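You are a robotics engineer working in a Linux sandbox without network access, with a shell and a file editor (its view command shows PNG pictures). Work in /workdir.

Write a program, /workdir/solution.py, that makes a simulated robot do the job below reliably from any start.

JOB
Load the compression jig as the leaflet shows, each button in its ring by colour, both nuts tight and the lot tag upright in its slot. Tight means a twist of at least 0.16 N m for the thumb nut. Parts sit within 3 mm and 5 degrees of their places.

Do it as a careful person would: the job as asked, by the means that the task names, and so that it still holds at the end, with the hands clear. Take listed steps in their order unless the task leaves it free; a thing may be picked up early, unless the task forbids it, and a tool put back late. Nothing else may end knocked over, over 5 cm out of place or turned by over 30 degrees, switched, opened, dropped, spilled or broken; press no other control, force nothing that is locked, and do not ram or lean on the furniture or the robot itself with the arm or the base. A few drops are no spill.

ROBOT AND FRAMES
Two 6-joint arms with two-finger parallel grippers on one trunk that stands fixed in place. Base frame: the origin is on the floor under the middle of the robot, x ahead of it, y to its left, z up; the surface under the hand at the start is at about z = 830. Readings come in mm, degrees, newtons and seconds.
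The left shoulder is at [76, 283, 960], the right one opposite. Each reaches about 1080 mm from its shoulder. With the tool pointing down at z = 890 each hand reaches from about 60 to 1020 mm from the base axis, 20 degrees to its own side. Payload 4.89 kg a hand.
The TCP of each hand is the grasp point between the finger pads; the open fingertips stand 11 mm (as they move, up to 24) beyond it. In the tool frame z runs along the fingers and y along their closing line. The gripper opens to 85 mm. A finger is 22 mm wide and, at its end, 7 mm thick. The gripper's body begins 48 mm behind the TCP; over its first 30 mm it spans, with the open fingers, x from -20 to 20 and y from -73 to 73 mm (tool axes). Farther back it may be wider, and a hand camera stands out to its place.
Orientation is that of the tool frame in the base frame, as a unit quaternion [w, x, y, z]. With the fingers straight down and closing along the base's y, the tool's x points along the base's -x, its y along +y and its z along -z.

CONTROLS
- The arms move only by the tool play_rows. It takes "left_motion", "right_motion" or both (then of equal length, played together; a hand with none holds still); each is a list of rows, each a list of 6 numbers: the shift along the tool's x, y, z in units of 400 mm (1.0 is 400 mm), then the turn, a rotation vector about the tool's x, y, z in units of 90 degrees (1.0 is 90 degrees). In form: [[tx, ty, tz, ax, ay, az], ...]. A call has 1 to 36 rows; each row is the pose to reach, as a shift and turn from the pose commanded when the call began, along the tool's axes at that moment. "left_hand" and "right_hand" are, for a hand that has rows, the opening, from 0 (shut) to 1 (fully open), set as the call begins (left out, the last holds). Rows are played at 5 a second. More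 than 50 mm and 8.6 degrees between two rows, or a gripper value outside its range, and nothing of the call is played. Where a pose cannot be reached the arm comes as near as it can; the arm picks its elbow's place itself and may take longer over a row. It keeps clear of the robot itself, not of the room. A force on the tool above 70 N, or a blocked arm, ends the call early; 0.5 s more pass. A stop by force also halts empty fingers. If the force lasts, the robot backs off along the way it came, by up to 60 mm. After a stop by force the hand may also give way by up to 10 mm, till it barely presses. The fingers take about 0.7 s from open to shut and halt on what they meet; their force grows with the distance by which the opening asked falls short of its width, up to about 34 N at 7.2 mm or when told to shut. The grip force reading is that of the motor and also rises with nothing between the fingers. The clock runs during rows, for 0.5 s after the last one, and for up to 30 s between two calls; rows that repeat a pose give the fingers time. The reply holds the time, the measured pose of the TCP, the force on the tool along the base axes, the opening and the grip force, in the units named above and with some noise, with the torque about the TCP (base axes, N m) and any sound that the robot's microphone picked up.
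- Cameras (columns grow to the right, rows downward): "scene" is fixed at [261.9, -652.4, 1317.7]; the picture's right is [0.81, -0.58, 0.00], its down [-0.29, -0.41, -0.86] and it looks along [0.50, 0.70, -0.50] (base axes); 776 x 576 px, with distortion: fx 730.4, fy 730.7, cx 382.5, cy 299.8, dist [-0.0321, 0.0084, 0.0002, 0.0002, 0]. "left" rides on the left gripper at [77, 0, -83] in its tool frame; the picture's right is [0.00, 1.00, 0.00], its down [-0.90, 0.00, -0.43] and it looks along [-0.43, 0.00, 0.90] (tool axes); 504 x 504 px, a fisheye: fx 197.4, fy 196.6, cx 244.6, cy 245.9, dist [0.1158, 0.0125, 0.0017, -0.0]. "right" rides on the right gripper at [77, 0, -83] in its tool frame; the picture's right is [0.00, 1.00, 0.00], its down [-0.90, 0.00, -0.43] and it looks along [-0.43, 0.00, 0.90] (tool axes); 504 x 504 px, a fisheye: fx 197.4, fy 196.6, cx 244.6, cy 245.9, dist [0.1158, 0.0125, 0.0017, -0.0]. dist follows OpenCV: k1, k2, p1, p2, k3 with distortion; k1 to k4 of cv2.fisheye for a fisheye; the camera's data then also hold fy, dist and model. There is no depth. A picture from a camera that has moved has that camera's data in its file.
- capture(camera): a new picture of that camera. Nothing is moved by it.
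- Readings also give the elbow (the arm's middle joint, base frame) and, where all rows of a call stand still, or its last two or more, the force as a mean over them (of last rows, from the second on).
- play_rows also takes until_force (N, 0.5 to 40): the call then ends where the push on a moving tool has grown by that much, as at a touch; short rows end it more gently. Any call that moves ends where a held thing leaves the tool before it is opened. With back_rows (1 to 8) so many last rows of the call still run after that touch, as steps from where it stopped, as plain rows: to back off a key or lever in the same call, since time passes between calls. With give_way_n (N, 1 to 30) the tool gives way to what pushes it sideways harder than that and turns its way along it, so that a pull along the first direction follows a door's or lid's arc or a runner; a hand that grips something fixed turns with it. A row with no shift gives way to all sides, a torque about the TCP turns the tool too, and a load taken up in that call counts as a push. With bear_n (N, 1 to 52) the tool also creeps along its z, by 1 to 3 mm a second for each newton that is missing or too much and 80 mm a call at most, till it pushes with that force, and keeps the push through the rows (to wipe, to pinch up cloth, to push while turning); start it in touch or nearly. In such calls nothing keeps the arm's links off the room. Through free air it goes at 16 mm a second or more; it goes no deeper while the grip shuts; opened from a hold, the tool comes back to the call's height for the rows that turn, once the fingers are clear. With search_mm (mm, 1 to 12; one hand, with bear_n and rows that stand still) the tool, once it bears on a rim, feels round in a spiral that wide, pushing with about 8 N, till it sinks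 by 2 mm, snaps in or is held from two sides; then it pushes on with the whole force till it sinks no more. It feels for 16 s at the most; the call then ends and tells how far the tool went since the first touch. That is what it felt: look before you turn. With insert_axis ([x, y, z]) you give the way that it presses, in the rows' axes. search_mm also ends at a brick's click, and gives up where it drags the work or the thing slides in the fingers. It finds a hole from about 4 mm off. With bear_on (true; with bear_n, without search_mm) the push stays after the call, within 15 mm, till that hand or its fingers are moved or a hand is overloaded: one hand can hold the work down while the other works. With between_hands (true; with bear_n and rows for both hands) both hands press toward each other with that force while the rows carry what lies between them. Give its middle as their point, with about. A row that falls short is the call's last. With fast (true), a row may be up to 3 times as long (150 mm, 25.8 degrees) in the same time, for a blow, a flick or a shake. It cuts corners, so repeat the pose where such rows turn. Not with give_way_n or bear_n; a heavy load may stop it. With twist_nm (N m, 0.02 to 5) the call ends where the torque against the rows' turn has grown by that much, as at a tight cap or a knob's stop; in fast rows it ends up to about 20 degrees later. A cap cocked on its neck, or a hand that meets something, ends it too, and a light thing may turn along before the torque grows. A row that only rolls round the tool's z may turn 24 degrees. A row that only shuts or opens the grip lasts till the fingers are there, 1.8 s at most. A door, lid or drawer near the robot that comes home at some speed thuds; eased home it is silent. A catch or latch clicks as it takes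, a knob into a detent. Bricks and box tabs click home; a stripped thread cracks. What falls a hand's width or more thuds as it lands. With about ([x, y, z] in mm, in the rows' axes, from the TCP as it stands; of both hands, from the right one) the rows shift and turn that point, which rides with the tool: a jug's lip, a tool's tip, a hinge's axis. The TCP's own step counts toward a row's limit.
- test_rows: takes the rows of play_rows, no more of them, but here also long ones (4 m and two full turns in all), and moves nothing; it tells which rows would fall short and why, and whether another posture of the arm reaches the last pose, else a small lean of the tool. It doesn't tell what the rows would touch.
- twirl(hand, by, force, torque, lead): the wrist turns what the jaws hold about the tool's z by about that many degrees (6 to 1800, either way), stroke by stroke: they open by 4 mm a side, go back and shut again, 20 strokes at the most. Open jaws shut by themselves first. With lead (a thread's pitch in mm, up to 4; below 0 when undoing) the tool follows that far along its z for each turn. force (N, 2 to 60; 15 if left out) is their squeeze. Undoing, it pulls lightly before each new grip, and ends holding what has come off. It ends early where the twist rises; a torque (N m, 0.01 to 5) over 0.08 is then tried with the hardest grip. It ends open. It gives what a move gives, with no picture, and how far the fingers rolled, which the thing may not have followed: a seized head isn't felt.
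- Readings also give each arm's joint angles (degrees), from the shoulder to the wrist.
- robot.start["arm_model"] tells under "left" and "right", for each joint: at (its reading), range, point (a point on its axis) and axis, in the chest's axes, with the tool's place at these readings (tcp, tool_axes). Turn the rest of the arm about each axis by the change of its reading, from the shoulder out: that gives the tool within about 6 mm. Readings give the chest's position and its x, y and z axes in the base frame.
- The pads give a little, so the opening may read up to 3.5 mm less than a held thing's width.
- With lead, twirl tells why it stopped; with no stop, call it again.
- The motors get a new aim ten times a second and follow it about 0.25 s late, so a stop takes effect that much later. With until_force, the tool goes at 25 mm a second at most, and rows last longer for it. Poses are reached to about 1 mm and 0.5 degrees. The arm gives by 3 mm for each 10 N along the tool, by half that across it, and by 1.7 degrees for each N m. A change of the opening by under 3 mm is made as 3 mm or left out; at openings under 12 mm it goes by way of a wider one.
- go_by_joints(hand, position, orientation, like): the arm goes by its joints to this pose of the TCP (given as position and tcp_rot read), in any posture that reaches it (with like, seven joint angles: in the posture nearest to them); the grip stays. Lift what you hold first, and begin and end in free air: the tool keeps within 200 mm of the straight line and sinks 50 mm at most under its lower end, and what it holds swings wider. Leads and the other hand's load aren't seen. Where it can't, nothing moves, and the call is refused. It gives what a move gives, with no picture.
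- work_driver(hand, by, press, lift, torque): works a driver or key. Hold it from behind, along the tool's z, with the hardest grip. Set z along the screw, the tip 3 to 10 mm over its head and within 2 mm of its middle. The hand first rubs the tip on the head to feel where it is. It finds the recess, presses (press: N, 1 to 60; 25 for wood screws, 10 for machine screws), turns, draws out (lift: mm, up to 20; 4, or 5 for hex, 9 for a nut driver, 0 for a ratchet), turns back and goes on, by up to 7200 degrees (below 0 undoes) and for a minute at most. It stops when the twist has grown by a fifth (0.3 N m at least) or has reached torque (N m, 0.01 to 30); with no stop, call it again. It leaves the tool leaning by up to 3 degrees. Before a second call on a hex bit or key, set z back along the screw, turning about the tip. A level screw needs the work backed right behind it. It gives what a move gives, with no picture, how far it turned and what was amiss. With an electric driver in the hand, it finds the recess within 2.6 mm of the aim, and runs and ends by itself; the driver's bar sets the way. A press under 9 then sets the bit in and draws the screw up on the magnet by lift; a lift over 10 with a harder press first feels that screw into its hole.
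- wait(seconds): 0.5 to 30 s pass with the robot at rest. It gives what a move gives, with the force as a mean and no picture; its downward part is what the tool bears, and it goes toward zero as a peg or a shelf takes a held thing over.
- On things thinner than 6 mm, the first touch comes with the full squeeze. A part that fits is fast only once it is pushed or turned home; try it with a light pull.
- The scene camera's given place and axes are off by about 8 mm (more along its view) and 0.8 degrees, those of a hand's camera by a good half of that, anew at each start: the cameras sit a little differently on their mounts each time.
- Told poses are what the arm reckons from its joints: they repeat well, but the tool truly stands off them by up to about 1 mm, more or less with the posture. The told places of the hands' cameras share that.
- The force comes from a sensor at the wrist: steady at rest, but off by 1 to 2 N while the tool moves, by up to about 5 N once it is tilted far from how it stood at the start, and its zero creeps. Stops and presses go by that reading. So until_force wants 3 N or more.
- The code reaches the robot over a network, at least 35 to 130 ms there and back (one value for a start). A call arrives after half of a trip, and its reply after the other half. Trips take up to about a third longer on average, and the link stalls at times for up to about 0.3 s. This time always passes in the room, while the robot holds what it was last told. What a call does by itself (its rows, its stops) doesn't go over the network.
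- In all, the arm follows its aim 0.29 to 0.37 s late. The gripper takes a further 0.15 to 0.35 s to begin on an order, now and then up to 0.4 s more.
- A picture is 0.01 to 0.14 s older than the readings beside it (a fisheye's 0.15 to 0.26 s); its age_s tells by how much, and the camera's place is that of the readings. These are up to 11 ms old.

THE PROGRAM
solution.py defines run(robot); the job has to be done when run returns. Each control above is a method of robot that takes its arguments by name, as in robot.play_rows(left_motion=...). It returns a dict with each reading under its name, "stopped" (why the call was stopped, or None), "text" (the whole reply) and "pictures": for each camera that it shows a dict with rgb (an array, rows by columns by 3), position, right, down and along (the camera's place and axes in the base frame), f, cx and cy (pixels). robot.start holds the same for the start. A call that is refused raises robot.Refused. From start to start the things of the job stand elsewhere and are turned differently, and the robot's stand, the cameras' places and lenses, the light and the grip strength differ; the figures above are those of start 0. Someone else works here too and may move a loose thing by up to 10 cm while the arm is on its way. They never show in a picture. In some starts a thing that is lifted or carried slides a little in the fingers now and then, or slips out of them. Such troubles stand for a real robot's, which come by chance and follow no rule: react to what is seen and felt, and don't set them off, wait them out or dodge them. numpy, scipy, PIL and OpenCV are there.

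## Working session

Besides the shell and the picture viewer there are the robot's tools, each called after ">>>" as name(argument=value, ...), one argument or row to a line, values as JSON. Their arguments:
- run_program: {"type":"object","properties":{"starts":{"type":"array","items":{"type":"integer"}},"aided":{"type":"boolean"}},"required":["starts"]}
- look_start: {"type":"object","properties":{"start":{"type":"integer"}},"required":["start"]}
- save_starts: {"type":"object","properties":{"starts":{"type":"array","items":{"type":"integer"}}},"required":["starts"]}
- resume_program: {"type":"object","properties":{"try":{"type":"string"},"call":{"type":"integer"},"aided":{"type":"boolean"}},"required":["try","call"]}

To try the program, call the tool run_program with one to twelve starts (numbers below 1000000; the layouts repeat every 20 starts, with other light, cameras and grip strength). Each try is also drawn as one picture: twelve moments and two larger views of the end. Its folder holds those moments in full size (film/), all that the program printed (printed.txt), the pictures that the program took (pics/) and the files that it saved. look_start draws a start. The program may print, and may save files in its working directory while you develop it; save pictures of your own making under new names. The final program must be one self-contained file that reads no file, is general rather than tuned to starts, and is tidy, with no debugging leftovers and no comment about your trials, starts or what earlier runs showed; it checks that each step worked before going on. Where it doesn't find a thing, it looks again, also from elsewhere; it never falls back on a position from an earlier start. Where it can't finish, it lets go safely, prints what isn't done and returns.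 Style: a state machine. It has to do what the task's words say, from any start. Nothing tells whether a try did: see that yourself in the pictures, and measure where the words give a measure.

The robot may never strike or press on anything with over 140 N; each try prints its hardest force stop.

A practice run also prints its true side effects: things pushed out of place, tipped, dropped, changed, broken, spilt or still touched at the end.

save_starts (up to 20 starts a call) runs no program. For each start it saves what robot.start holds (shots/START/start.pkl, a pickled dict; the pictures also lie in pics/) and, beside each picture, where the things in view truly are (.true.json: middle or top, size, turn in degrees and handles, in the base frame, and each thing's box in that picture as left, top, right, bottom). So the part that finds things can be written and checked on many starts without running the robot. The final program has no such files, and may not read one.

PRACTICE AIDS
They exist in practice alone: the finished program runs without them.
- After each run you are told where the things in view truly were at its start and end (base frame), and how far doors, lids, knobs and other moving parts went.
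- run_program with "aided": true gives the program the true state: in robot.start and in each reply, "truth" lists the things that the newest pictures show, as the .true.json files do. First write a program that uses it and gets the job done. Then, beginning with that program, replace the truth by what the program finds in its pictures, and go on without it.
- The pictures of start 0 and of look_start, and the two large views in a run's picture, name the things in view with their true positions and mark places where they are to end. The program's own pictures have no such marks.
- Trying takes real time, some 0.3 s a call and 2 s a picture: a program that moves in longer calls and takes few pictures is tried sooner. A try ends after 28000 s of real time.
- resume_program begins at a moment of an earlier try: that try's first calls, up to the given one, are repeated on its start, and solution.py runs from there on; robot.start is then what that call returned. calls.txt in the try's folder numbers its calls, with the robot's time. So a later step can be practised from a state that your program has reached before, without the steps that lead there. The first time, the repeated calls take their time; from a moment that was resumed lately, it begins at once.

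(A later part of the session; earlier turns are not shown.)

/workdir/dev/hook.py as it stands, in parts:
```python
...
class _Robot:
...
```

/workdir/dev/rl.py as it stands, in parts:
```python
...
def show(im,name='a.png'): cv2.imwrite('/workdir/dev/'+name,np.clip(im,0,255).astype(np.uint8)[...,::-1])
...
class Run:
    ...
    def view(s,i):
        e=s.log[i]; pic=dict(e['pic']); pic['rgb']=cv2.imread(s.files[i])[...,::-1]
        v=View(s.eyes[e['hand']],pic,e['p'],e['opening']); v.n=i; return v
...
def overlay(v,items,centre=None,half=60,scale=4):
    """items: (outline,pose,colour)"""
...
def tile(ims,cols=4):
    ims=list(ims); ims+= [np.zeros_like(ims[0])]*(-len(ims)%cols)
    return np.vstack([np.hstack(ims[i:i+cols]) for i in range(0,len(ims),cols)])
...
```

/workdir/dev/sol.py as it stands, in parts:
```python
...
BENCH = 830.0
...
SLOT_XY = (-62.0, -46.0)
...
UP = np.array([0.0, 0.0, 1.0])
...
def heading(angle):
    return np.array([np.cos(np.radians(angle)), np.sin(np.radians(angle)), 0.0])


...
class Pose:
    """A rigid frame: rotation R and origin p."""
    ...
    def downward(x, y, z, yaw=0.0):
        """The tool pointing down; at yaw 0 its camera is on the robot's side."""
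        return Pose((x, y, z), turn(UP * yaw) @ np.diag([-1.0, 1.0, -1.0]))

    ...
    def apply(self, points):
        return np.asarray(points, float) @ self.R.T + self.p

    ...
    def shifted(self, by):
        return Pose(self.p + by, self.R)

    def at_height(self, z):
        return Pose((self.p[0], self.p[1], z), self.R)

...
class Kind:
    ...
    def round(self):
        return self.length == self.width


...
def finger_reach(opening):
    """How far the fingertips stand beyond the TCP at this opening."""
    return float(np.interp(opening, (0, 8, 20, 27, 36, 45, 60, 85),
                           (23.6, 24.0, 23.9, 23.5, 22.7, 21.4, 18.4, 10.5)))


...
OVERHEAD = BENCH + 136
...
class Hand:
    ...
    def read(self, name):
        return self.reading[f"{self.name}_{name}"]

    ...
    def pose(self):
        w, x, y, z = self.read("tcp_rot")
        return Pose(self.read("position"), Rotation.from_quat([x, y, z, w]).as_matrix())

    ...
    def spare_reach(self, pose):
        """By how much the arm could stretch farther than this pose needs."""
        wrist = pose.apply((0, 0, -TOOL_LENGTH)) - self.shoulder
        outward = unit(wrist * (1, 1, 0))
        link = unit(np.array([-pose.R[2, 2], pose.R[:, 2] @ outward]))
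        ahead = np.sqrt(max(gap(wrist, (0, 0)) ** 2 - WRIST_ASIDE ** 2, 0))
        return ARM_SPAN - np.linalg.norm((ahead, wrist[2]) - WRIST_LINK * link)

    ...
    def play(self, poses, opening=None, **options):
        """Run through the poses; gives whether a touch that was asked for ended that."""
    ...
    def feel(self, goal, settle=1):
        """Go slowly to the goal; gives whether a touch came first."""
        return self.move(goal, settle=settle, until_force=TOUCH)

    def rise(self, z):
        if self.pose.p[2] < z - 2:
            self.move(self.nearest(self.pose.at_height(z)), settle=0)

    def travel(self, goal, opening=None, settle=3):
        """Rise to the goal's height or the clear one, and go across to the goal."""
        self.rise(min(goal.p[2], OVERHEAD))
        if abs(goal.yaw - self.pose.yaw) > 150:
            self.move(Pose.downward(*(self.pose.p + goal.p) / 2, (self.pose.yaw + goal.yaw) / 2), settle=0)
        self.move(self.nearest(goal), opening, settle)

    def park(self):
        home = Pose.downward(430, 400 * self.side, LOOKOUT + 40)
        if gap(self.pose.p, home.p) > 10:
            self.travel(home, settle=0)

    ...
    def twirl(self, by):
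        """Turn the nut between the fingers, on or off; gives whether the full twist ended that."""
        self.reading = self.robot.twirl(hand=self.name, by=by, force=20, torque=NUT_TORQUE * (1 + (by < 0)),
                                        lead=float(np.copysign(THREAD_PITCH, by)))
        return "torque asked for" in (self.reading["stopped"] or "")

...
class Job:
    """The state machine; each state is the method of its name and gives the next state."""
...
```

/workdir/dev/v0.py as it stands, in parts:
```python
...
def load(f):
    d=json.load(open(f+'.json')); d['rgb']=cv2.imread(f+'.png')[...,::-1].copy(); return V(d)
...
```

View /workdir/runs/022_start40/film.png

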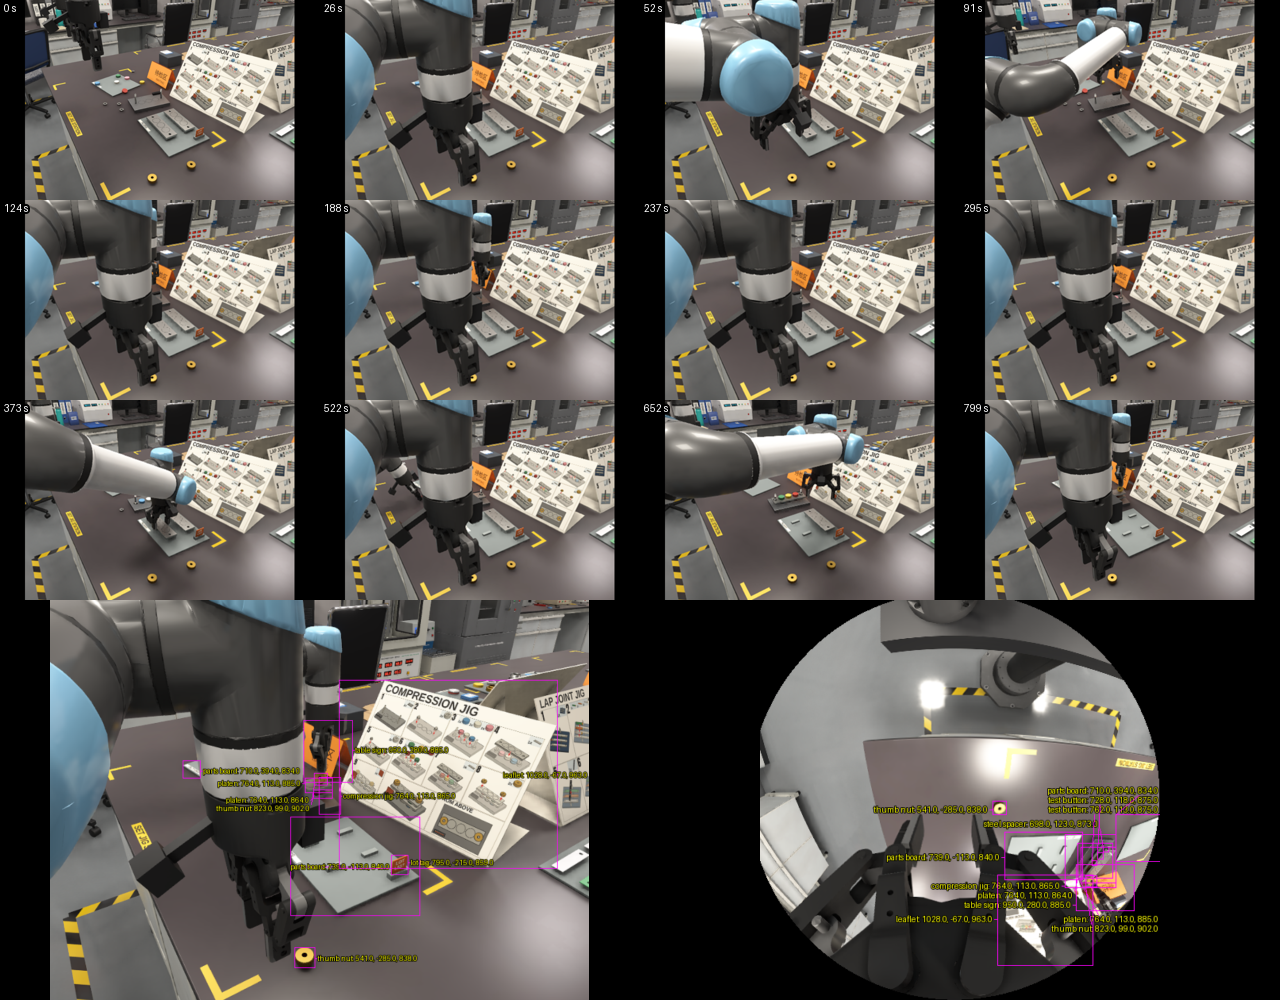

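```bash
cd /workdir && cat > solution.py <<'E'
import numpy as np
def run(robot):
    def t():
        c=robot.capture(camera='left')
        return [(x['centre'],x['tilt'],x.get('turn')) for x in c['truth'] if 'nut' in x['name'] and x['centre'][2]>870]
    print(t())
    for by in (100,100,100,100):
        r=robot.twirl(hand='left',by=by,force=20,torque=0.28,lead=1.25)
        print(r['t'],r['left_position'],r['left_tcp_rot'],r['left_grip_width'],r['left_contact_force'],r['fingers rolled'],r['strokes'],r['stopped'],t())
E
```

```text
(no output)
```

>>> resume_program(
  try="021_start40",
  call=329,
  aided=true,
)

```text
start 40: the program ran to its end; ended at 797 s after 9 calls; force stops 0; side effects: sj nut1 is still touched; picture: runs/023_start40/film.png
truly, at the start (base frame, mm): compression jig middle [764.0, 113.0, 865.0], turned 171.0 degrees; steel spacer middle [878.0, 507.0, 835.0], turned 15.0 degrees; steel spacer middle [579.0, 216.0, 835.0], turned 25.0 degrees; test button middle [792.0, 414.0, 844.0], turned -121.0 degrees; test button middle [718.0, 396.0, 844.0], turned -78.0 degrees; test button middle [618.0, 437.0, 844.0], turned -105.0 degrees; platen middle [703.0, -87.0, 850.0], turned -92.0 degrees; steel spacer middle [626.0, 126.0, 835.0], turned -8.0 degrees; steel spacer middle [637.0, 181.0, 835.0], turned 152.0 degrees; test button middle [712.0, 276.0, 842.0], turned -163.0 degrees; test button middle [849.0, 331.0, 836.0], turned 19.0 degrees; test button middle [760.0, 471.0, 844.0], turned -78.0 degrees; platen middle [791.0, -89.0, 850.0], turned -92.0 degrees; lot tag middle [795.0, -215.0, 859.0], turned -2.0 degrees; thumb nut middle [541.0, -285.0, 838.0], turned -32.0 degrees; thumb nut middle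 [677.0, -308.0, 838.0], turned -74.0 degrees
truly, at the end (base frame, mm): compression jig middle [764.0, 113.0, 865.0], turned 171.0 degrees; steel spacer middle [698.0, 123.0, 873.0], turned 77.0 degrees; platen middle [764.0, 113.0, 864.0], turned 171.0 degrees; test button middle [762.0, 113.0, 875.0], turned -24.0 degrees; test button middle [728.0, 118.0, 875.0], turned -88.0 degrees; platen middle [764.0, 113.0, 885.0], turned 171.0 degrees; lot tag middle [795.0, -215.0, 859.0], turned -2.0 degrees; thumb nut middle [541.0, -285.0, 838.0], turned -32.0 degrees; thumb nut middle [821.0, 100.0, 902.0], turned 108.0 degrees; table sign middle [950.0, 280.0, 885.0], turned 94.0 degrees; parts board middle [739.0, -113.0, 840.0], turned -92.0 degrees; leaflet middle [1028.0, -67.0, 963.0], turned -80.0 degrees; parts board middle [710.0, 394.0, 834.0], turned -78.0 degrees
[([829.0, 102.0, 905.0], 0, None)]
774.7 [827.5, 100.1, 928.7] [-0.001, 0.765, 0.643, -0.004] 43.9 [-0.1, -0.1, 0.0] 100.0 2 None [([824.0, 97.0, 902.0], 56, None)]
791.7 [824.0, 99.1, 942.3] [0.001, 0.594, 0.804, -0.003] 0.0 [-0.4, 0.4, 0.6] 29.0 1 the grip shut on nothing [([821.0, 100.0, 902.0], 55, None)]
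794.0 [824.0, 99.1, 942.3] [0.001, 0.594, 0.804, -0.003] 0.0 [-0.5, 0.1, 0.1] 0.0 0 the jaws are shut, and hold nothing [([821.0, 100.0, 902.0], 55, None)]
796.4 [824.0, 99.1, 942.3] [0.001, 0.594, 0.804, -0.003] 0.0 [-0.3, 0.0, 0.2] 0.0 0 the jaws are shut, and hold nothing [([821.0, 100.0, 902.0], 55, None)]
```

```bash
cd /workdir && cat > solution.py <<'E'
import numpy as np
def run(robot):
    def t():
        c=robot.capture(camera='left')
        return [(x['centre'],x['tilt'],x.get('yaw',x.get('turn_deg'))) for x in c['truth'] if 'nut' in x['name'] and x['centre'][2]>870]
    def p(n,r): print(n,r['t'],r['left_position'],r['left_grip_width'],r['left_contact_force'],r['left_moment'],r['stopped'],t())
    c=robot.capture(camera='left'); print([x for x in c['truth'] if 'nut' in x['name']][-1])
    p('wait',robot.wait(seconds=1))
    for a in (8,8,16,16):
        p('roll',robot.play_rows(left_motion=[[0,0,0,0,0,a/90]]*2))
    p('open',robot.play_rows(left_motion=[[0]*6]*3,left_hand=38/85))
    p('wait',robot.wait(seconds=1))
E
```

```text
(no output)
```

>>> resume_program(
  try="021_start40",
  call=329,
  aided=true,
)

```text
start 40: the program ran to its end; ended at 777 s after 15 calls; force stops 0; side effects: none; picture: runs/024_start40/film.png
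truly, at the start (base frame, mm): compression jig middle [764.0, 113.0, 865.0], turned 171.0 degrees; steel spacer middle [878.0, 507.0, 835.0], turned 15.0 degrees; steel spacer middle [579.0, 216.0, 835.0], turned 25.0 degrees; test button middle [792.0, 414.0, 844.0], turned -121.0 degrees; test button middle [718.0, 396.0, 844.0], turned -78.0 degrees; test button middle [618.0, 437.0, 844.0], turned -105.0 degrees; platen middle [703.0, -87.0, 850.0], turned -92.0 degrees; steel spacer middle [626.0, 126.0, 835.0], turned -8.0 degrees; steel spacer middle [637.0, 181.0, 835.0], turned 152.0 degrees; test button middle [712.0, 276.0, 842.0], turned -163.0 degrees; test button middle [849.0, 331.0, 836.0], turned 19.0 degrees; test button middle [760.0, 471.0, 844.0], turned -78.0 degrees; platen middle [791.0, -89.0, 850.0], turned -92.0 degrees; lot tag middle [795.0, -215.0, 859.0], turned -2.0 degrees; thumb nut middle [541.0, -285.0, 838.0], turned -32.0 degrees; thumb nut middle [677.0, -308.0, 838.0], turned -74.0 degrees
truly, at the end (base frame, mm): compression jig middle [764.0, 113.0, 865.0], turned 171.0 degrees; steel spacer middle [698.0, 123.0, 873.0], turned 77.0 degrees; platen middle [764.0, 113.0, 864.0], turned 171.0 degrees; test button middle [763.0, 113.0, 875.0], turned -24.0 degrees; test button middle [728.0, 118.0, 875.0], turned -88.0 degrees; platen middle [764.0, 113.0, 885.0], turned 171.0 degrees; lot tag middle [795.0, -215.0, 859.0], turned -2.0 degrees; thumb nut middle [541.0, -285.0, 838.0], turned -32.0 degrees; thumb nut middle [829.0, 102.0, 905.0], turned 177.0 degrees; table sign middle [950.0, 280.0, 885.0], turned 94.0 degrees; parts board middle [739.0, -113.0, 840.0], turned -92.0 degrees; leaflet middle [1028.0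, -67.0, 963.0], turned -80.0 degrees; parts board middle [710.0, 394.0, 834.0], turned -78.0 degrees
{'name': 'thumb nut', 'centre': [829.0, 102.0, 905.0], 'size': [30.0, 30.0, 16.0], 'yaw': -134.0, 'tilt': 0, 'foot_top_z': [897.0, 913.0]}
wait 768.3 [828.7, 102.0, 926.4] 28.9 [1.4, 2.2, -0.7] [0.05, -0.05, 0.02] None [([829.0, 102.0, 907.0], 0, -134.0)]
roll 769.5 [828.6, 101.8, 926.6] 28.9 [-0.2, 0.2, -0.3] [-0.02, -0.06, 0.03] None [([829.0, 102.0, 907.0], 0, -142.0)]
roll 770.8 [828.4, 101.5, 926.8] 28.9 [-0.1, 0.6, -0.3] [-0.06, 0.0, 0.04] None [([829.0, 101.0, 907.0], 0, -150.0)]
roll 772.0 [828.6, 102.1, 926.6] 28.9 [0.2, 0.9, -0.6] [-0.06, -0.08, 0.03] None [([829.0, 102.0, 907.0], 0, -166.0)]
roll 773.3 [828.8, 102.4, 926.3] 28.9 [1.4, 1.0, -0.5] [0.03, -0.02, -0.01] None [([829.0, 102.0, 907.0], 0, 178.0)]
open 775.1 [828.3, 101.7, 926.7] 38.1 [-0.1, 0.7, -0.4] [-0.1, 0.01, 0.03] None [([829.0, 102.0, 905.0], 0, 177.0)]
wait 776.8 [828.3, 101.7, 926.7] 38.1 [-0.2, 0.6, -0.4] [-0.08, 0.0, 0.03] None [([829.0, 102.0, 905.0], 0, 177.0)]
```

```bash
cd /workdir && cat > solution.py <<'E'
import numpy as np
def run(robot):
    print(robot.start['stopped'])
    def t():
        c=robot.capture(camera='left')
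        return [(x['centre'],x['tilt'],x['yaw']) for x in c['truth'] if 'nut' in x['name'] and x['centre'][2]>870]
    def p(n,r): print(n,r['t'],r['left_position'],r['left_grip_width'],r['left_contact_force'],r['left_moment'],(r['stopped'] or '')[:50],t())
    p('bear',robot.play_rows(left_motion=[[0]*6]*8,bear_n=5,give_way_n=2))
    for k in range(3):
        p('roll',robot.play_rows(left_motion=[[0,0,0,0,0,a/90] for a in (15,30,45)],bear_n=5))
        p('pull',robot.play_rows(left_motion=[[0,0,-z/400,0,0,0] for z in (1,2,3,4,4,4)],until_force=8))
        p('wait',robot.wait(seconds=1))
        p('bear',robot.play_rows(left_motion=[[0]*6]*8,bear_n=5,give_way_n=2))
    for by in (100,200):
        p('twirl',robot.twirl(hand='left',by=by,force=20,torque=0.28,lead=1.25))
E
```

```text
(no output)
```

>>> resume_program(
  try="021_start40",
  call=329,
  aided=true,
)

```text
start 40: the program ran to its end; ended at 832 s after 30 calls; force stops 0; side effects: none; picture: runs/025_start40/film.png
truly, at the start (base frame, mm): compression jig middle [764.0, 113.0, 865.0], turned 171.0 degrees; steel spacer middle [878.0, 507.0, 835.0], turned 15.0 degrees; steel spacer middle [579.0, 216.0, 835.0], turned 25.0 degrees; test button middle [792.0, 414.0, 844.0], turned -121.0 degrees; test button middle [718.0, 396.0, 844.0], turned -78.0 degrees; test button middle [618.0, 437.0, 844.0], turned -105.0 degrees; platen middle [703.0, -87.0, 850.0], turned -92.0 degrees; steel spacer middle [626.0, 126.0, 835.0], turned -8.0 degrees; steel spacer middle [637.0, 181.0, 835.0], turned 152.0 degrees; test button middle [712.0, 276.0, 842.0], turned -163.0 degrees; test button middle [849.0, 331.0, 836.0], turned 19.0 degrees; test button middle [760.0,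 471.0, 844.0], turned -78.0 degrees; platen middle [791.0, -89.0, 850.0], turned -92.0 degrees; lot tag middle [795.0, -215.0, 859.0], turned -2.0 degrees; thumb nut middle [541.0, -285.0, 838.0], turned -32.0 degrees; thumb nut middle [677.0, -308.0, 838.0], turned -74.0 degrees
truly, at the end (base frame, mm): compression jig middle [764.0, 113.0, 865.0], turned 171.0 degrees; steel spacer middle [698.0, 123.0, 873.0], turned 77.0 degrees; platen middle [764.0, 113.0, 864.0], turned 171.0 degrees; test button middle [763.0, 113.0, 875.0], turned -24.0 degrees; test button middle [728.0, 118.0, 875.0], turned -88.0 degrees; platen middle [764.0, 113.0, 885.0], turned 171.0 degrees; lot tag middle [795.0, -215.0, 859.0], turned -2.0 degrees; thumb nut middle [541.0, -285.0, 838.0], turned -32.0 degrees; thumb nut middle [829.0, 102.0, 904.0], turned 151.0 degrees; table sign middle [950.0, 280.0, 885.0], turned 94.0 degrees; parts board middle [739.0, -113.0, 840.0], turned -92.0 degrees; leaflet middle [1028.0, -67.0, 963.0], turned -80.0 degrees; parts board middle [710.0, 394.0, 834.0], turned -78.0 degrees
stopped in row 2 (left hand): the force on the tool changed by as much as was asked; the commanded pose now lies on the row's line, as far along as the tool got
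bear 768.9 [828.9, 102.1, 924.2] 28.9 [-0.7, 1.7, 3.6] [-0.06, -0.03, 0.03]  [([829.0, 102.0, 905.0], 0, -134.0)]
roll 770.4 [829.1, 102.7, 924.1] 28.9 [0.8, 3.4, 5.3] [0.0, 0.04, 0.08]  [([829.0, 102.0, 905.0], 0, -179.0)]
pull 772.4 [829.1, 102.7, 924.1] 28.9 [1.8, 2.7, -1.5] [0.01, -0.03, 0.06]  [([829.0, 102.0, 905.0], 0, -179.0)]
wait 774.1 [829.1, 102.7, 924.1] 28.9 [1.9, 2.7, -1.7] [0.0, -0.02, 0.06]  [([829.0, 102.0, 905.0], 0, -179.0)]
bear 776.6 [829.1, 102.8, 924.0] 28.9 [-0.9, 1.2, 5.5] [0.05, -0.01, 0.06]  [([829.0, 102.0, 905.0], 0, -179.0)]
roll 778.0 [829.4, 102.9, 923.9] 28.9 [1.5, 2.9, 3.7] [0.07, 0.02, 0.07]  [([829.0, 102.0, 905.0], 0, 136.0)]
pull 780.2 [829.4, 102.9, 923.9] 28.9 [2.2, 2.5, -3.6] [0.04, -0.07, 0.03]  [([829.0, 102.0, 905.0], 0, 136.0)]
wait 781.9 [829.4, 102.9, 923.9] 28.9 [2.1, 2.3, -3.4] [0.05, -0.07, 0.03]  [([829.0, 102.0, 905.0], 0, 136.0)]
bear 784.3 [829.4, 102.9, 923.8] 28.9 [-0.5, 1.2, 5.4] [0.07, 0.02, 0.04]  [([829.0, 102.0, 905.0], 0, 136.0)]
roll 785.8 [829.7, 102.7, 923.8] 28.9 [0.0, 1.0, 3.3] [-0.01, 0.0, 0.06]  [([829.0, 102.0, 905.0], 0, 91.0)]
pull 787.8 [829.7, 102.7, 923.8] 28.9 [0.0, 0.3, -2.4] [-0.01, -0.01, 0.01]  [([829.0, 102.0, 905.0], 0, 91.0)]
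wait 789.5 [829.7, 102.7, 923.8] 29.2 [-0.4, 0.1, -3.2] [0.02, -0.03, 0.01]  [([829.0, 102.0, 905.0], 0, 91.0)]
bear 792.0 [829.7, 102.7, 923.7] 29.2 [-1.6, 0.9, 4.5] [-0.02, -0.03, 0.01]  [([829.0, 102.0, 905.0], 0, 91.0)]
twirl 814.1 [829.4, 102.3, 923.4] 43.9 [-0.2, 0.4, 0.1] [-0.05, -0.01, 0.03]  [([829.0, 102.0, 904.0], 0, -9.0)]
twirl 832.0 [829.5, 102.2, 922.7] 43.9 [0.0, 0.0, -0.1] [0.01, -0.02, 0.03]  [([829.0, 102.0, 904.0], 0, 151.0)]
```

```bash
cd /workdir
grep -n "== PICK \[platen at +0 mm, 33" -A36 runs/021_start42/trace.txt | cut -c1-190 | head -40; grep -n "== FIND \[lot tag" -A16 runs/021_start42/trace.txt | cut -c1-190 | head -20; grep -n "== FIT \[lot tag" -A50 runs/021_start48/trace.txt | cut -c1-190 | grep -v "^[0-9]*-   [0-9]* play_.*w 8[45]" | head -60
```

```text
351:== PICK [platen at +0 mm, 33 mm over the base] view 83 cpu 104
352-   272 play_ l [773.4 -62.3 966. ] w 64.4 F [-0.4  0.  -0.6]   
353-   273 play_ l [773.  -62.7 864.1] w 64.4 F [0.3 0.  0.1] {'until_force': 4.0}  
354-   274 play_ l [773.  -62.7 864.2] w 50.0 F [1.  0.5 0.2]   
355-   275 play_ l [773.1 -62.8 934.1] w 50.0 F [-0.2  0.4 -5.4]   
356-  held [-0.4  0.   9.7] tilt 0.7
357-== CARRY [platen at +0 mm, 33 mm over the base] view 83 cpu 104
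358-   276 play_ l [827.2 187.6 934. ] w 50.0 F [-0.1  0.1 -5.5]   
359-    locate_held -> platen  [823.2 188.6 919.3] tilt 4 yaw 172.2 s 0.36
360-    jig True 1.00 [827.9 187. ] 171.45 truth [([828.0, 187.0, 913.0], 1)]
361-  held [ 3.9  0.6 10.7] tilt 4.1
362-== FIT [platen at +0 mm, 33 mm over the base] view 84 cpu 104
363-   278 play_ l [830.7 186.1 936.4] w 50.0 F [-0.4  0.2 -5.5]   
364-   279 play_ l [830.8 186.1 931.1] w 50.0 F [-0.2  0.3 -5.8] {'until_force': 4.0}  TOUCH
365-!! SETBACK the part stops 31 mm short of its seat
366-== RECOVER [platen at +0 mm, 33 mm over the base] view 84 cpu 104
367-   280 play_ l [830.9 186.2 931.1] w 50.0 F [-0.6  0.5 -5.6]   
368-   281 play_ l [831.1 186.  935.5] w 50.0 F [-0.3  0.3 -5.6]   
369-== CARRY [platen at +0 mm, 33 mm over the base] view 84 cpu 104
370-   282 play_ l [830.2 185.7 935.8] w 50.0 F [-0.2  0.6 -5.8]   
371-    locate_held -> platen  [832.2 185.4 915.1] tilt 1 yaw 171.4 s 0.57
372-    jig True 1.00 [827.9 187. ] 171.45 truth [([832.0, 186.0, 915.0], 1)]
373-  held [-0.8  0.1 16.8] tilt 3.2
374-== FIT [platen at +0 mm, 33 mm over the base] view 85 cpu 104
375-   284 play_ l [826.  187.5 941.5] w 50.0 F [-0.3  0.5 -5.4]   
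376-   285 play_ l [826.4 187.6 906.3] w 50.0 F [-0.2  0.4 -4.2] {'until_force': 4.0}  TOUCH
377-   286 play_ l [826.4 187.6 906.4] w 61.6 F [-0.1  0.5 -0.9]   
378-   287 play_ l [826.3 187.7 965.6] w 61.6 F [ 0.4  0.2 -0.6]   
379-== CHECK [platen at +0 mm, 33 mm over the base] view 85 cpu 104
380-   288 play_ l [827.5 186.5 966.7] w 85.1 F [-0.2  0.5 -0.1]   
381-   290 play_ l [828.2 186.7 965.9] w 85.1 F [ 0.   0.  -0.2]   
382-    jig True 0.92 [828.  187.1] 171.46 truth []
383-    locate_seated -> platen  [828.  187.3 885.3] tilt 0 yaw 171.5 s 0.45
384-== NEXT [platen at +0 mm, 33 mm over the base] view 87 cpu 104
385-== FIND [thumb nut at -66 mm, 41 mm over the base] view 87 cpu 104
386-   292 play_ l [ 430.1  400.7 1080.6] w 85.1 F [ 0.  -0.1 -0.3]   
387-   293 play_ r [ 722.9 -252.3  964.8] w 85.1 F [-0.7 -0.1  0. ]   
483:== FIND [lot tag at -62 mm, 0 mm over the base] view 101 cpu 108
484-   366 play_ l [ 835.8 -185.2  967.1] w 85.1 F [-0.5  1.1 -1.4]   
485-   368 play_ l [ 836.1 -184.9  966.3] w 85.1 F [ 0.1  0.8 -1.4]   
486-    identify_tag -> lot tag  [ 854.4 -197.5  873.1] tilt 0 yaw -6.0 s 0.72
487-== PICK [lot tag at -62 mm, 0 mm over the base] view 103 cpu 108
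488-   370 play_ l [ 841.4 -196.6  965.5] w 15.6 F [-0.2  1.3 -1.8]   
489-   371 play_ l [ 840.8 -196.   885.2] w 15.6 F [-0.6  1.1 -1.5] {'until_force': 4.0}  
490-   372 play_ l [ 840.8 -196.1  885.3] w 2.5 F [-0.6  0.7 -1.9]   
491-   373 play_ l [ 840.9 -195.9  970.7] w 0.0 F [-0.8  1.2 -1.7]   stopped in row 3 (left hand): the held thing left the tool; the commanded pose is now the measured one
492-!! SETBACK stopped in row 3 (left hand): the held thing left the tool; the commanded pose is now the measured one
493-  held [-8.7  0.  11.4] tilt 34.1
494-== RECOVER [lot tag at -62 mm, 0 mm over the base] view 103 cpu 108
495-   374 play_ l [ 840.9 -196.   970.6] w 0.0 F [-0.9  1.1 -2.1]   
496:== FIND [lot tag at -62 mm, 0 mm over the base] view 103 cpu 108
497-== SEARCH [lot tag at -62 mm, 0 mm over the base] view 103 cpu 108
498-   375 play_ l [ 430.2  399.8 1079.8] w 0.0 F [ 0.7  0.5 -0.7]   
499-   376 play_ r [ 781.3 -205.7 1009.1] w 85.1 F [-1.1 -0.1 -0.8]   
500-   378 play_ r [ 880.5 -206.5 1009.9] w 85.1 F [-0.8  0.7 -0.4]   
501-   380 play_ r [ 881.1 -196.  1010.1] w 85.1 F [-0.6 -0.2 -1. ]   
502-   382 play_ r [ 880.7 -186.  1009.7] w 85.1 F [-0.2  0.  -0.4]   
440:== FIT [lot tag at -62 mm, 0 mm over the base] view 95 cpu 80
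441-   326 play_ r [713.9  20.8 968.3] w 2.4 F [-0.8 -0.2 -0.1]   
442-   327 play_ r [714.   20.2 898.4] w 2.4 F [-0.9 -0.6  1.7] {'until_force': 4.0}  TOUCH
443-   328 play_ r [714.   20.2 898.4] w 12.8 F [-0.8 -0.4  1. ]   
444-   329 play_ r [714.   20.5 965.9] w 12.8 F [-1.2 -0.1 -0.6]   
445-== CHECK [lot tag at -62 mm, 0 mm over the base] view 95 cpu 80
448-    jig True 0.92 [707.9  96.9] 57.50 truth []
449-    locate_seated -> lot tag  [712.4  20.7 881.8] tilt 8 yaw 57.4 s 0.53
450-== NEXT [lot tag at -62 mm, 0 mm over the base] view 97 cpu 80
451-== FIND [lot tag at -62 mm, 0 mm over the base] view 97 cpu 80
455-    identify_tag -> lot tag  [711.7  21.7 882.4] tilt 0 yaw 58.7 s 0.57
456-== PICK [lot tag at -62 mm, 0 mm over the base] view 99 cpu 80
457-   339 play_ l [712.1  21.3 966.7] w 16.1 F [0.  0.6 0.3]   
458-   340 play_ l [712.3  21.5 906.2] w 16.1 F [-0.8  0.7  2.3] {'until_force': 4.0}  TOUCH
459-!! SETBACK something is in the way of the fingers
460-== RECOVER [lot tag at -62 mm, 0 mm over the base] view 99 cpu 80
461-   341 play_ l [711.7  21.6 965.8] w 16.1 F [-0.6  0.3  0.1]   
462-== FIND [lot tag at -62 mm, 0 mm over the base] view 99 cpu 80
465-    identify_tag -> lot tag  [711.8  21.8 882.4] tilt 0 yaw 59.0 s 0.58
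466-== PICK [lot tag at -62 mm, 0 mm over the base] view 101 cpu 80
467-   346 play_ l [709.4  17.6 966.1] w 16.1 F [0.1 0.9 0.7]   
468-   347 play_ l [709.8  17.3 907.1] w 16.5 F [-0.3  1.1  2.9] {'until_force': 4.0}  TOUCH
469-!! SETBACK something is in the way of the fingers
470-== RECOVER [lot tag at -62 mm, 0 mm over the base] view 101 cpu 80
471-   348 play_ l [709.5  17.2 965.5] w 16.5 F [0.  0.8 0.5]   
472-== FIND [lot tag at -62 mm, 0 mm over the base] view 101 cpu 80
475-    identify_tag -> lot tag  [711.7  21.7 882.5] tilt 0 yaw 58.8 s 0.61
476-== PICK [lot tag at -62 mm, 0 mm over the base] view 103 cpu 80
477-   353 play_ l [714.   26.  965.9] w 16.5 F [-0.7  0.   0.8]   
478-   354 play_ l [714.6  25.2 907. ] w 16.5 F [-0.5  0.8  3. ] {'until_force': 4.0}  TOUCH
479-!! SETBACK something is in the way of the fingers
480-== RECOVER [lot tag at -62 mm, 0 mm over the base] view 103 cpu 80
481-   355 play_ l [714.1  25.6 965. ] w 16.5 F [-0.4 -0.1 -0.2]   
482-== FIND [lot tag at -62 mm, 0 mm over the base] view 103 cpu 80
485-    identify_tag -> lot tag  [713.8  20.  882.4] tilt 0 yaw 58.0 s 0.60
486-== PICK [lot tag at -62 mm, 0 mm over the base] view 105 cpu 81
487-   360 play_ l [713.4  20.6 965.8] w 16.5 F [-0.6  0.6  0.9]   
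488-   361 play_ l [714.3  20.1 898.5] w 16.5 F [-0.7  0.8  1.6] {'until_force': 4.0}  
489-   362 play_ l [714.1  20.1 898.5] w 2.4 F [-1.4  1.2  1.3]   
490-   363 play_ l [714.1  19.7 967.4] w 2.4 F [-1.1  0.8  0.3]   
--
496:== FIT [lot tag at -62 mm, 0 mm over the base] view 106 cpu 81
497-   366 play_ l [713.3  20.1 967.4] w 2.4 F [-0.2  0.6  0.5]   
498-   367 play_ l [713.9  20.8 910.5] w 2.4 F [-0.9  0.4  2.4] {'until_force': 4.0}  TOUCH
499-   368 play_ l [714.3  20.4 910.3] w 2.4 F [-1.4  0.6  7.3] {'bear_n': 8}  
500-   369 play_ l [714.4  20.4 910.3] w 2.4 F [-0.9  1.   5.5]   
501-   370 play_ l [714.4  20.5 910.4] w 2.4 F [-0.7  0.5  2.5] {'until_force': 4.0}  TOUCH
502-   371 play_ l [713.2  19.2 898.3] w 2.4 F [-0.9  0.8  1.6] {'bear_n': 8, 'search_mm': 4}  stopped in row 2 (left hand): it sank and bears again, or is held from two sides; the commanded
503-   372 play_ l [713.2  19.2 898.3] w 2.4 F [-0.8  0.8  1.9] {'until_force': 4.0}  TOUCH
504-   373 play_ l [713.2  19.2 898.3] w 12.8 F [-0.9  1.   1.1]   
505-   374 play_ l [713.1  19.2 966.1] w 12.8 F [-0.5  1.1  0.4]   
506-== CHECK [lot tag at -62 mm, 0 mm over the base] view 106 cpu 81
509-    jig True 0.97 [707.5  97.1] 57.54 truth []
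510-    locate_seated -> lot tag  [713.4  19.2 882. ] tilt 2 yaw 57.1 s 0.65
511-== NEXT [lot tag at -62 mm, 0 mm over the base] view 108 cpu 81
512-== FINISH [lot tag at -62 mm, 0 mm over the base] view 108 cpu 81
514-END cpu 81
```

```bash
cd /workdir/dev && cat > t2.py <<'E'
from rl import *
for d in sorted(glob.glob('/workdir/runs/019*')+glob.glob('/workdir/runs/02[01]*')):
    D=pickle.load(open(d+'/log.pkl','rb'))
    out=[]
    for i,e in enumerate(D['log']):
        if e['state']=='check' and e['kind']=='lot tag':
            out+=[(i,t['centre'],t['tilt'],t['yaw'],t['foot_top_z']) for t in e['truth'] if 'tag' in t['name']]
    J=Pose(*D['jig']); print(d[-11:],J.apply((*SLOT_XY,21)).round(1),round(J.yaw,1),out[::2])
r=Run('021_start48')
show(tile([overlay(r.view(i),[],(713,20,870),half=45,scale=4) for i in (95,96,106,107)],4))
E
python t2.py
```

```text
019_start22 [895.5 223.4 869. ] 171.6 [(37, [896.0, 223.0, 869.0], 0, -8.0, [848.0, 890.0])]
019_start46 [733.7 162.3 869. ] -90.2 [(37, [733.0, 163.0, 869.0], 0, 90.0, [848.0, 890.0])]
019_start53 [708.3 -20.  869. ] -163.1 [(29, [708.0, -20.0, 869.0], 0, 17.0, [848.0, 890.0])]
020_start47 [734.  113.6 869. ] -90.1 [(109, [734.0, 113.0, 869.0], 0, -90.0, [848.0, 890.0])]
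020_start52 [692.6 -66.  869. ] 88.1 [(125, [693.0, -65.0, 869.0], 0, 88.0, [848.0, 890.0])]
020_start55 [583.5  12.4 869. ] -89.9 [(130, [584.0, 12.0, 869.0], 0, 90.0, [848.0, 890.0])]
020_start66 [733.4 163.  869. ] -90.0 [(120, [735.0, 161.0, 869.0], 0, 90.0, [848.0, 890.0])]
021_start40 [833.  148.7 869. ] 170.8 []
021_start41 [767.6 -64.1 869. ] 101.6 []
021_start42 [895.7 223.2 869. ] 171.4 []
021_start43 [644.1  30.1 869. ] -12.7 [(95, [644.0, 30.0, 869.0], 0, -13.0, [848.0, 890.0])]
021_start44 [680.6  72.6 869. ] -169.8 [(130, [680.0, 73.0, 869.0], 0, 10.0, [848.0, 890.0])]
021_start48 [713.   20.1 869. ] 57.5 [(95, [714.0, 20.0, 869.0], 0, 58.0, [848.0, 890.0]), (106, [713.0, 19.0, 869.0], 0, 57.0, [848.0, 890.0])]
```

View /workdir/dev/a.png

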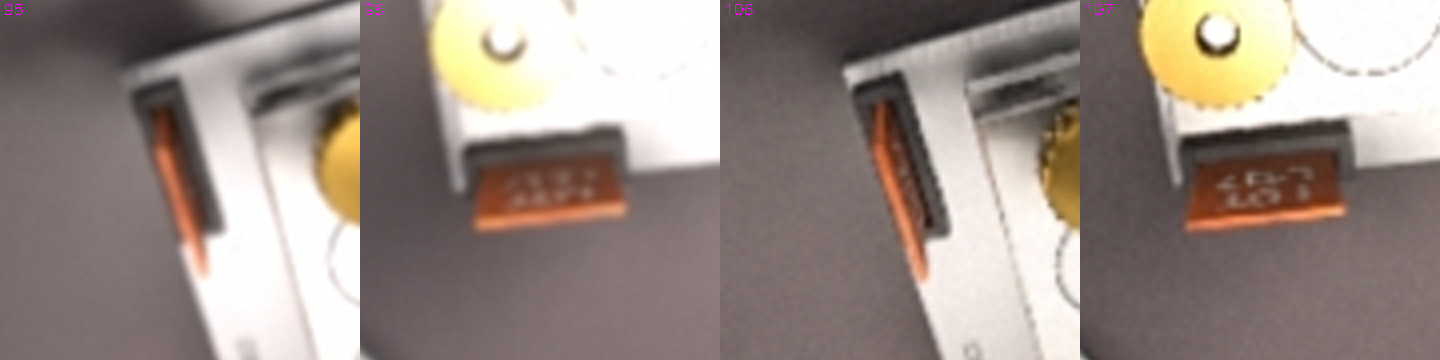

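```bash
cd /workdir/dev && cat > t3.py <<'E'
from rl import *
r=Run('021_start42')
print([ (t['name'],t['centre'],t['size'],t['tilt'],t['yaw']) for t in r.log[104]['truth'] if t['name'] in('lot tag','leaflet','parts board')])
a=tile([overlay(r.view(i),[],(920,-169,831),half=45,scale=4) for i in (103,104,105,106)],4)
b=np.hstack([r.view(i).image[72:432] for i in (104,105,107)])[:,:1440]
show(np.vstack([a,b]))
E
python t3.py
```

```text
[('lot tag', [920.0, -169.0, 831.0], [36.0, 2.0, 42.0], 90, -66.0)]
```

View /workdir/dev/a.png

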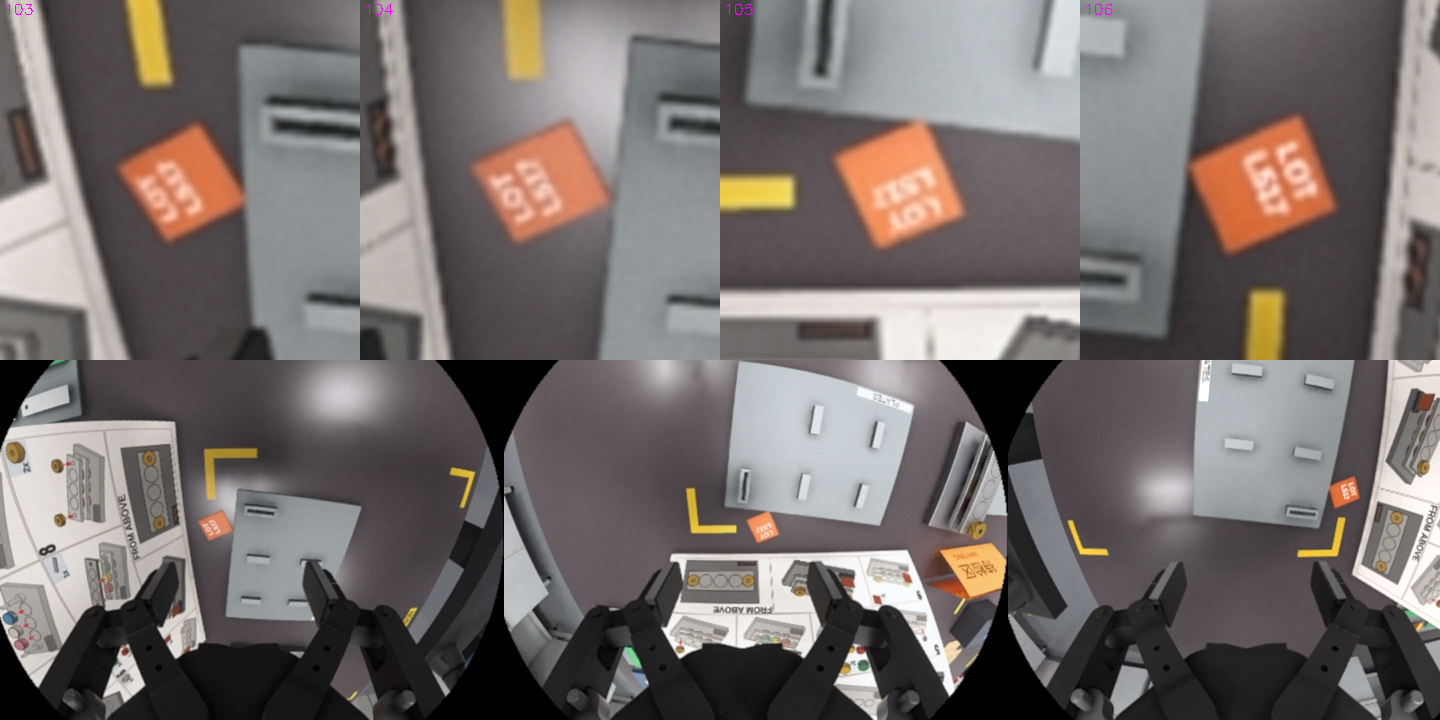

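```bash
cd /workdir/dev && cat > res.py <<'E'

# ===== resume helper (dev) =====
import pickle as _pk2
def resumed(robot,run):
    D=_pk2.load(open('/workdir/runs/%s/log.pkl'%run,'rb')); n=int(run.split('start')[-1])
    S=_pk2.load(open('/workdir/shots/%d/start.pkl'%(n%20),'rb'))
    now=dict(robot.start); robot.start=S
    j=Job(robot); robot.start=now
    r=robot.wait(seconds=0.5)
    for h in j.hands:
        h.reading=r; h.eye.told_mount,h.eye.mount=[Pose(*m) for m in D['eyes'][h.name]]; h.eye.calibrated=True
    j.bench.jig=Pose(*D['jig'])
    return j
def truth(robot,hand,name):
    c=robot.capture(camera=hand.name)
    return [(t['centre'],t['tilt'],t['yaw']) for t in c['truth'] if name in t['name']]
E
cat > exp5.py <<'E'
def run(robot):
    R=_Robot(robot); j=resumed(R,'021_start42'); _S['job']=j
    B,A=j.hands
    B.park()
    top=heading(24)   # toward the tag's top (text end)
    c=np.array([920,-169,0.])-6*top
    g=Pose.downward(c[0],c[1],BENCH+finger_reach(46),24)
    print('spare',A.spare_reach(g.shifted(30*UP)))
    A.travel(g.at_height(OVERHEAD),46)
    print(A.feel(g.shifted(-3*UP)),A.pose.p,A.pose.tilt)
    A.play([A.pose]*5,bear_n=3); print(A.pose.p,A.read('contact_force'))
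    A.play([A.pose]*6,0,bear_n=3); print(A.pose.p,A.opening,A.read('contact_force'),truth(robot,A,'tag'))
    A.rise(OVERHEAD); print(A.pose.p,A.opening,truth(robot,A,'tag'))
E
cat sol.py hook.py res.py exp5.py > ../solution.py
```

```text
(no output)
```

>>> resume_program(
  try="021_start42",
  call=374,
  aided=true,
)

```text
start 42: the program ran to its end; ended at 1185 s after 9 calls; force stops 0; side effects: none; picture: runs/026_start42/film.png
truly, at the start (base frame, mm): compression jig middle [828.0, 187.0, 865.0], turned 171.0 degrees; steel spacer middle [592.0, 283.0, 835.0], turned 141.0 degrees; steel spacer middle [699.0, 469.0, 843.0], turned 144.0 degrees; test button middle [937.0, 433.0, 836.0], turned -107.0 degrees; test button middle [779.0, 408.0, 844.0], turned 61.0 degrees; test button middle [635.0, 486.0, 836.0], turned -96.0 degrees; platen middle [773.0, -62.0, 850.0], turned -97.0 degrees; steel spacer middle [606.0, 107.0, 835.0], turned -97.0 degrees; steel spacer middle [631.0, 47.0, 835.0], turned 75.0 degrees; test button middle [798.0, 325.0, 844.0], turned -90.0 degrees; test button middle [867.0, 352.0, 844.0], turned 5.0 degrees; test button middle [857.0, 574.0, 836.0], turned 105.0 degrees; platen middle [861.0, -72.0, 850.0], turned -97.0 degrees; lot tag middle [854.0, -197.0, 859.0], turned -7.0 degrees; thumb nut middle [722.0, -253.0, 838.0], turned -95.0 degrees; thumb nut middle [815.0, -303.0, 838.0], turned -174.0 degrees
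truly, at the end (base frame, mm): compression jig middle [828.0, 187.0, 865.0], turned 171.0 degrees; steel spacer middle [763.0, 197.0, 853.0], turned 102.0 degrees; steel spacer middle [762.0, 197.0, 873.0], turned 56.0 degrees; test button middle [864.0, 183.0, 854.0], turned -146.0 degrees; test button middle [829.0, 188.0, 854.0], turned 52.0 degrees; test button middle [794.0, 193.0, 854.0], turned -158.0 degrees; platen middle [828.0, 187.0, 885.0], turned 172.0 degrees; steel spacer middle [893.0, 177.0, 873.0], turned -165.0 degrees; steel spacer middle [893.0, 178.0, 853.0], turned 16.0 degrees; test button middle [863.0, 181.0, 875.0], turned -98.0 degrees; test button middle [828.0, 187.0, 875.0], turned -3.0 degrees; test button middle [792.0, 193.0, 875.0], turned 95.0 degrees; platen middle [828.0, 187.0, 864.0], turned -9.0 degrees; lot tag middle [932.0, -173.0, 831.0], turned -67.0 degrees; thumb nut middle [893.0, 177.0, 898.0], turned -161.0 degrees; thumb nut middle [763.0, 197.0, 898.0], turned 129.0 degrees
spare 19.49067672201477
True [ 914.5 -171.2  859.6] 0.4861277903241257
[ 914.6 -171.2  859.6] [-0.5, 0.2, 3.0]
[ 914.4 -170.   861.6] 0.0 [-2.3, 1.9, 3.3] [([932.0, -173.0, 831.0], 90, -67.0)]
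[ 911.7 -171.8  965.1] 0.0 [([932.0, -173.0, 831.0], 90, -67.0)]
```

```bash
cd /workdir/dev && cat > exp5.py <<'E'
def run(robot):
    R=_Robot(robot); j=resumed(R,'021_start42'); _S['job']=j
    B,A=j.hands
    B.park()
    A.travel(Pose.downward(915,-169,OVERHEAD,24),46)
    t=truth(robot,A,'tag'); print(t)
    top=heading(t[0][2]+90)
    c=np.array(t[0][0])+6*top
    g=Pose.downward(c[0],c[1],BENCH+finger_reach(46),t[0][2]+90)
    print('spare',A.spare_reach(g.shifted(30*UP)))
    A.travel(g.at_height(OVERHEAD),46)
    print(A.feel(g.shifted(-3*UP)),A.pose.p,A.pose.tilt,truth(robot,A,'tag'))
    A.play([A.pose]*5,bear_n=3); print(A.pose.p,A.read('contact_force'))
    A.play([A.pose]*6,0,bear_n=3); print(A.pose.p,A.opening,A.read('contact_force'),truth(robot,A,'tag'))
    A.rise(OVERHEAD); print(A.pose.p,A.opening,truth(robot,A,'tag'))
E
cat sol.py hook.py res.py exp5.py > ../solution.py
```

```text
(no output)
```

>>> resume_program(
  try="021_start42",
  call=374,
  aided=true,
)

```text
start 42: the program ran to its end; ended at 1187 s after 12 calls; force stops 0; side effects: sj tag is still touched; picture: runs/027_start42/film.png
truly, at the start (base frame, mm): compression jig middle [828.0, 187.0, 865.0], turned 171.0 degrees; steel spacer middle [592.0, 283.0, 835.0], turned 141.0 degrees; steel spacer middle [699.0, 469.0, 843.0], turned 144.0 degrees; test button middle [937.0, 433.0, 836.0], turned -107.0 degrees; test button middle [779.0, 408.0, 844.0], turned 61.0 degrees; test button middle [635.0, 486.0, 836.0], turned -96.0 degrees; platen middle [773.0, -62.0, 850.0], turned -97.0 degrees; steel spacer middle [606.0, 107.0, 835.0], turned -97.0 degrees; steel spacer middle [631.0, 47.0, 835.0], turned 75.0 degrees; test button middle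 [798.0, 325.0, 844.0], turned -90.0 degrees; test button middle [867.0, 352.0, 844.0], turned 5.0 degrees; test button middle [857.0, 574.0, 836.0], turned 105.0 degrees; platen middle [861.0, -72.0, 850.0], turned -97.0 degrees; lot tag middle [854.0, -197.0, 859.0], turned -7.0 degrees; thumb nut middle [722.0, -253.0, 838.0], turned -95.0 degrees; thumb nut middle [815.0, -303.0, 838.0], turned -174.0 degrees
truly, at the end (base frame, mm): compression jig middle [828.0, 187.0, 865.0], turned 171.0 degrees; steel spacer middle [763.0, 197.0, 853.0], turned 102.0 degrees; steel spacer middle [762.0, 197.0, 873.0], turned 56.0 degrees; test button middle [864.0, 183.0, 854.0], turned -146.0 degrees; test button middle [829.0, 188.0, 854.0], turned 52.0 degrees; test button middle [794.0, 193.0, 854.0], turned -158.0 degrees; platen middle [828.0, 187.0, 885.0], turned 172.0 degrees; steel spacer middle [893.0, 177.0, 873.0], turned -165.0 degrees; steel spacer middle [893.0, 178.0, 853.0], turned 16.0 degrees; test button middle [863.0, 181.0, 875.0], turned -98.0 degrees; test button middle [828.0, 187.0, 875.0], turned -3.0 degrees; test button middle [792.0, 193.0, 875.0], turned 95.0 degrees; platen middle [828.0, 187.0, 864.0], turned -9.0 degrees; lot tag middle [918.0, -169.0, 942.0], turned -66.0 degrees; thumb nut middle [893.0, 177.0, 898.0], turned -161.0 degrees; thumb nut middle [763.0, 197.0, 898.0], turned 129.0 degrees
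truly, parts that move: first island drawer slides from 0 (shut) to 360 (open) mm: 0 at the start, 0 to 0 on the way, 0 at the end
[([920.0, -169.0, 831.0], 90, -66.0)]
spare 7.728717499114055
True [ 925.5 -166.8  851.5] 0.343864265390961 [([920.0, -169.0, 831.0], 90, -66.0)]
[ 925.5 -166.8  851.5] [0.1, -0.1, 2.4]
[ 925.1 -166.8  852.9] 35.9 [0.0, -0.1, 3.0] [([920.0, -169.0, 831.0], 90, -66.0)]
[ 921.7 -167.9  964.2] 35.9 [([918.0, -169.0, 942.0], 86, -66.0)]
```

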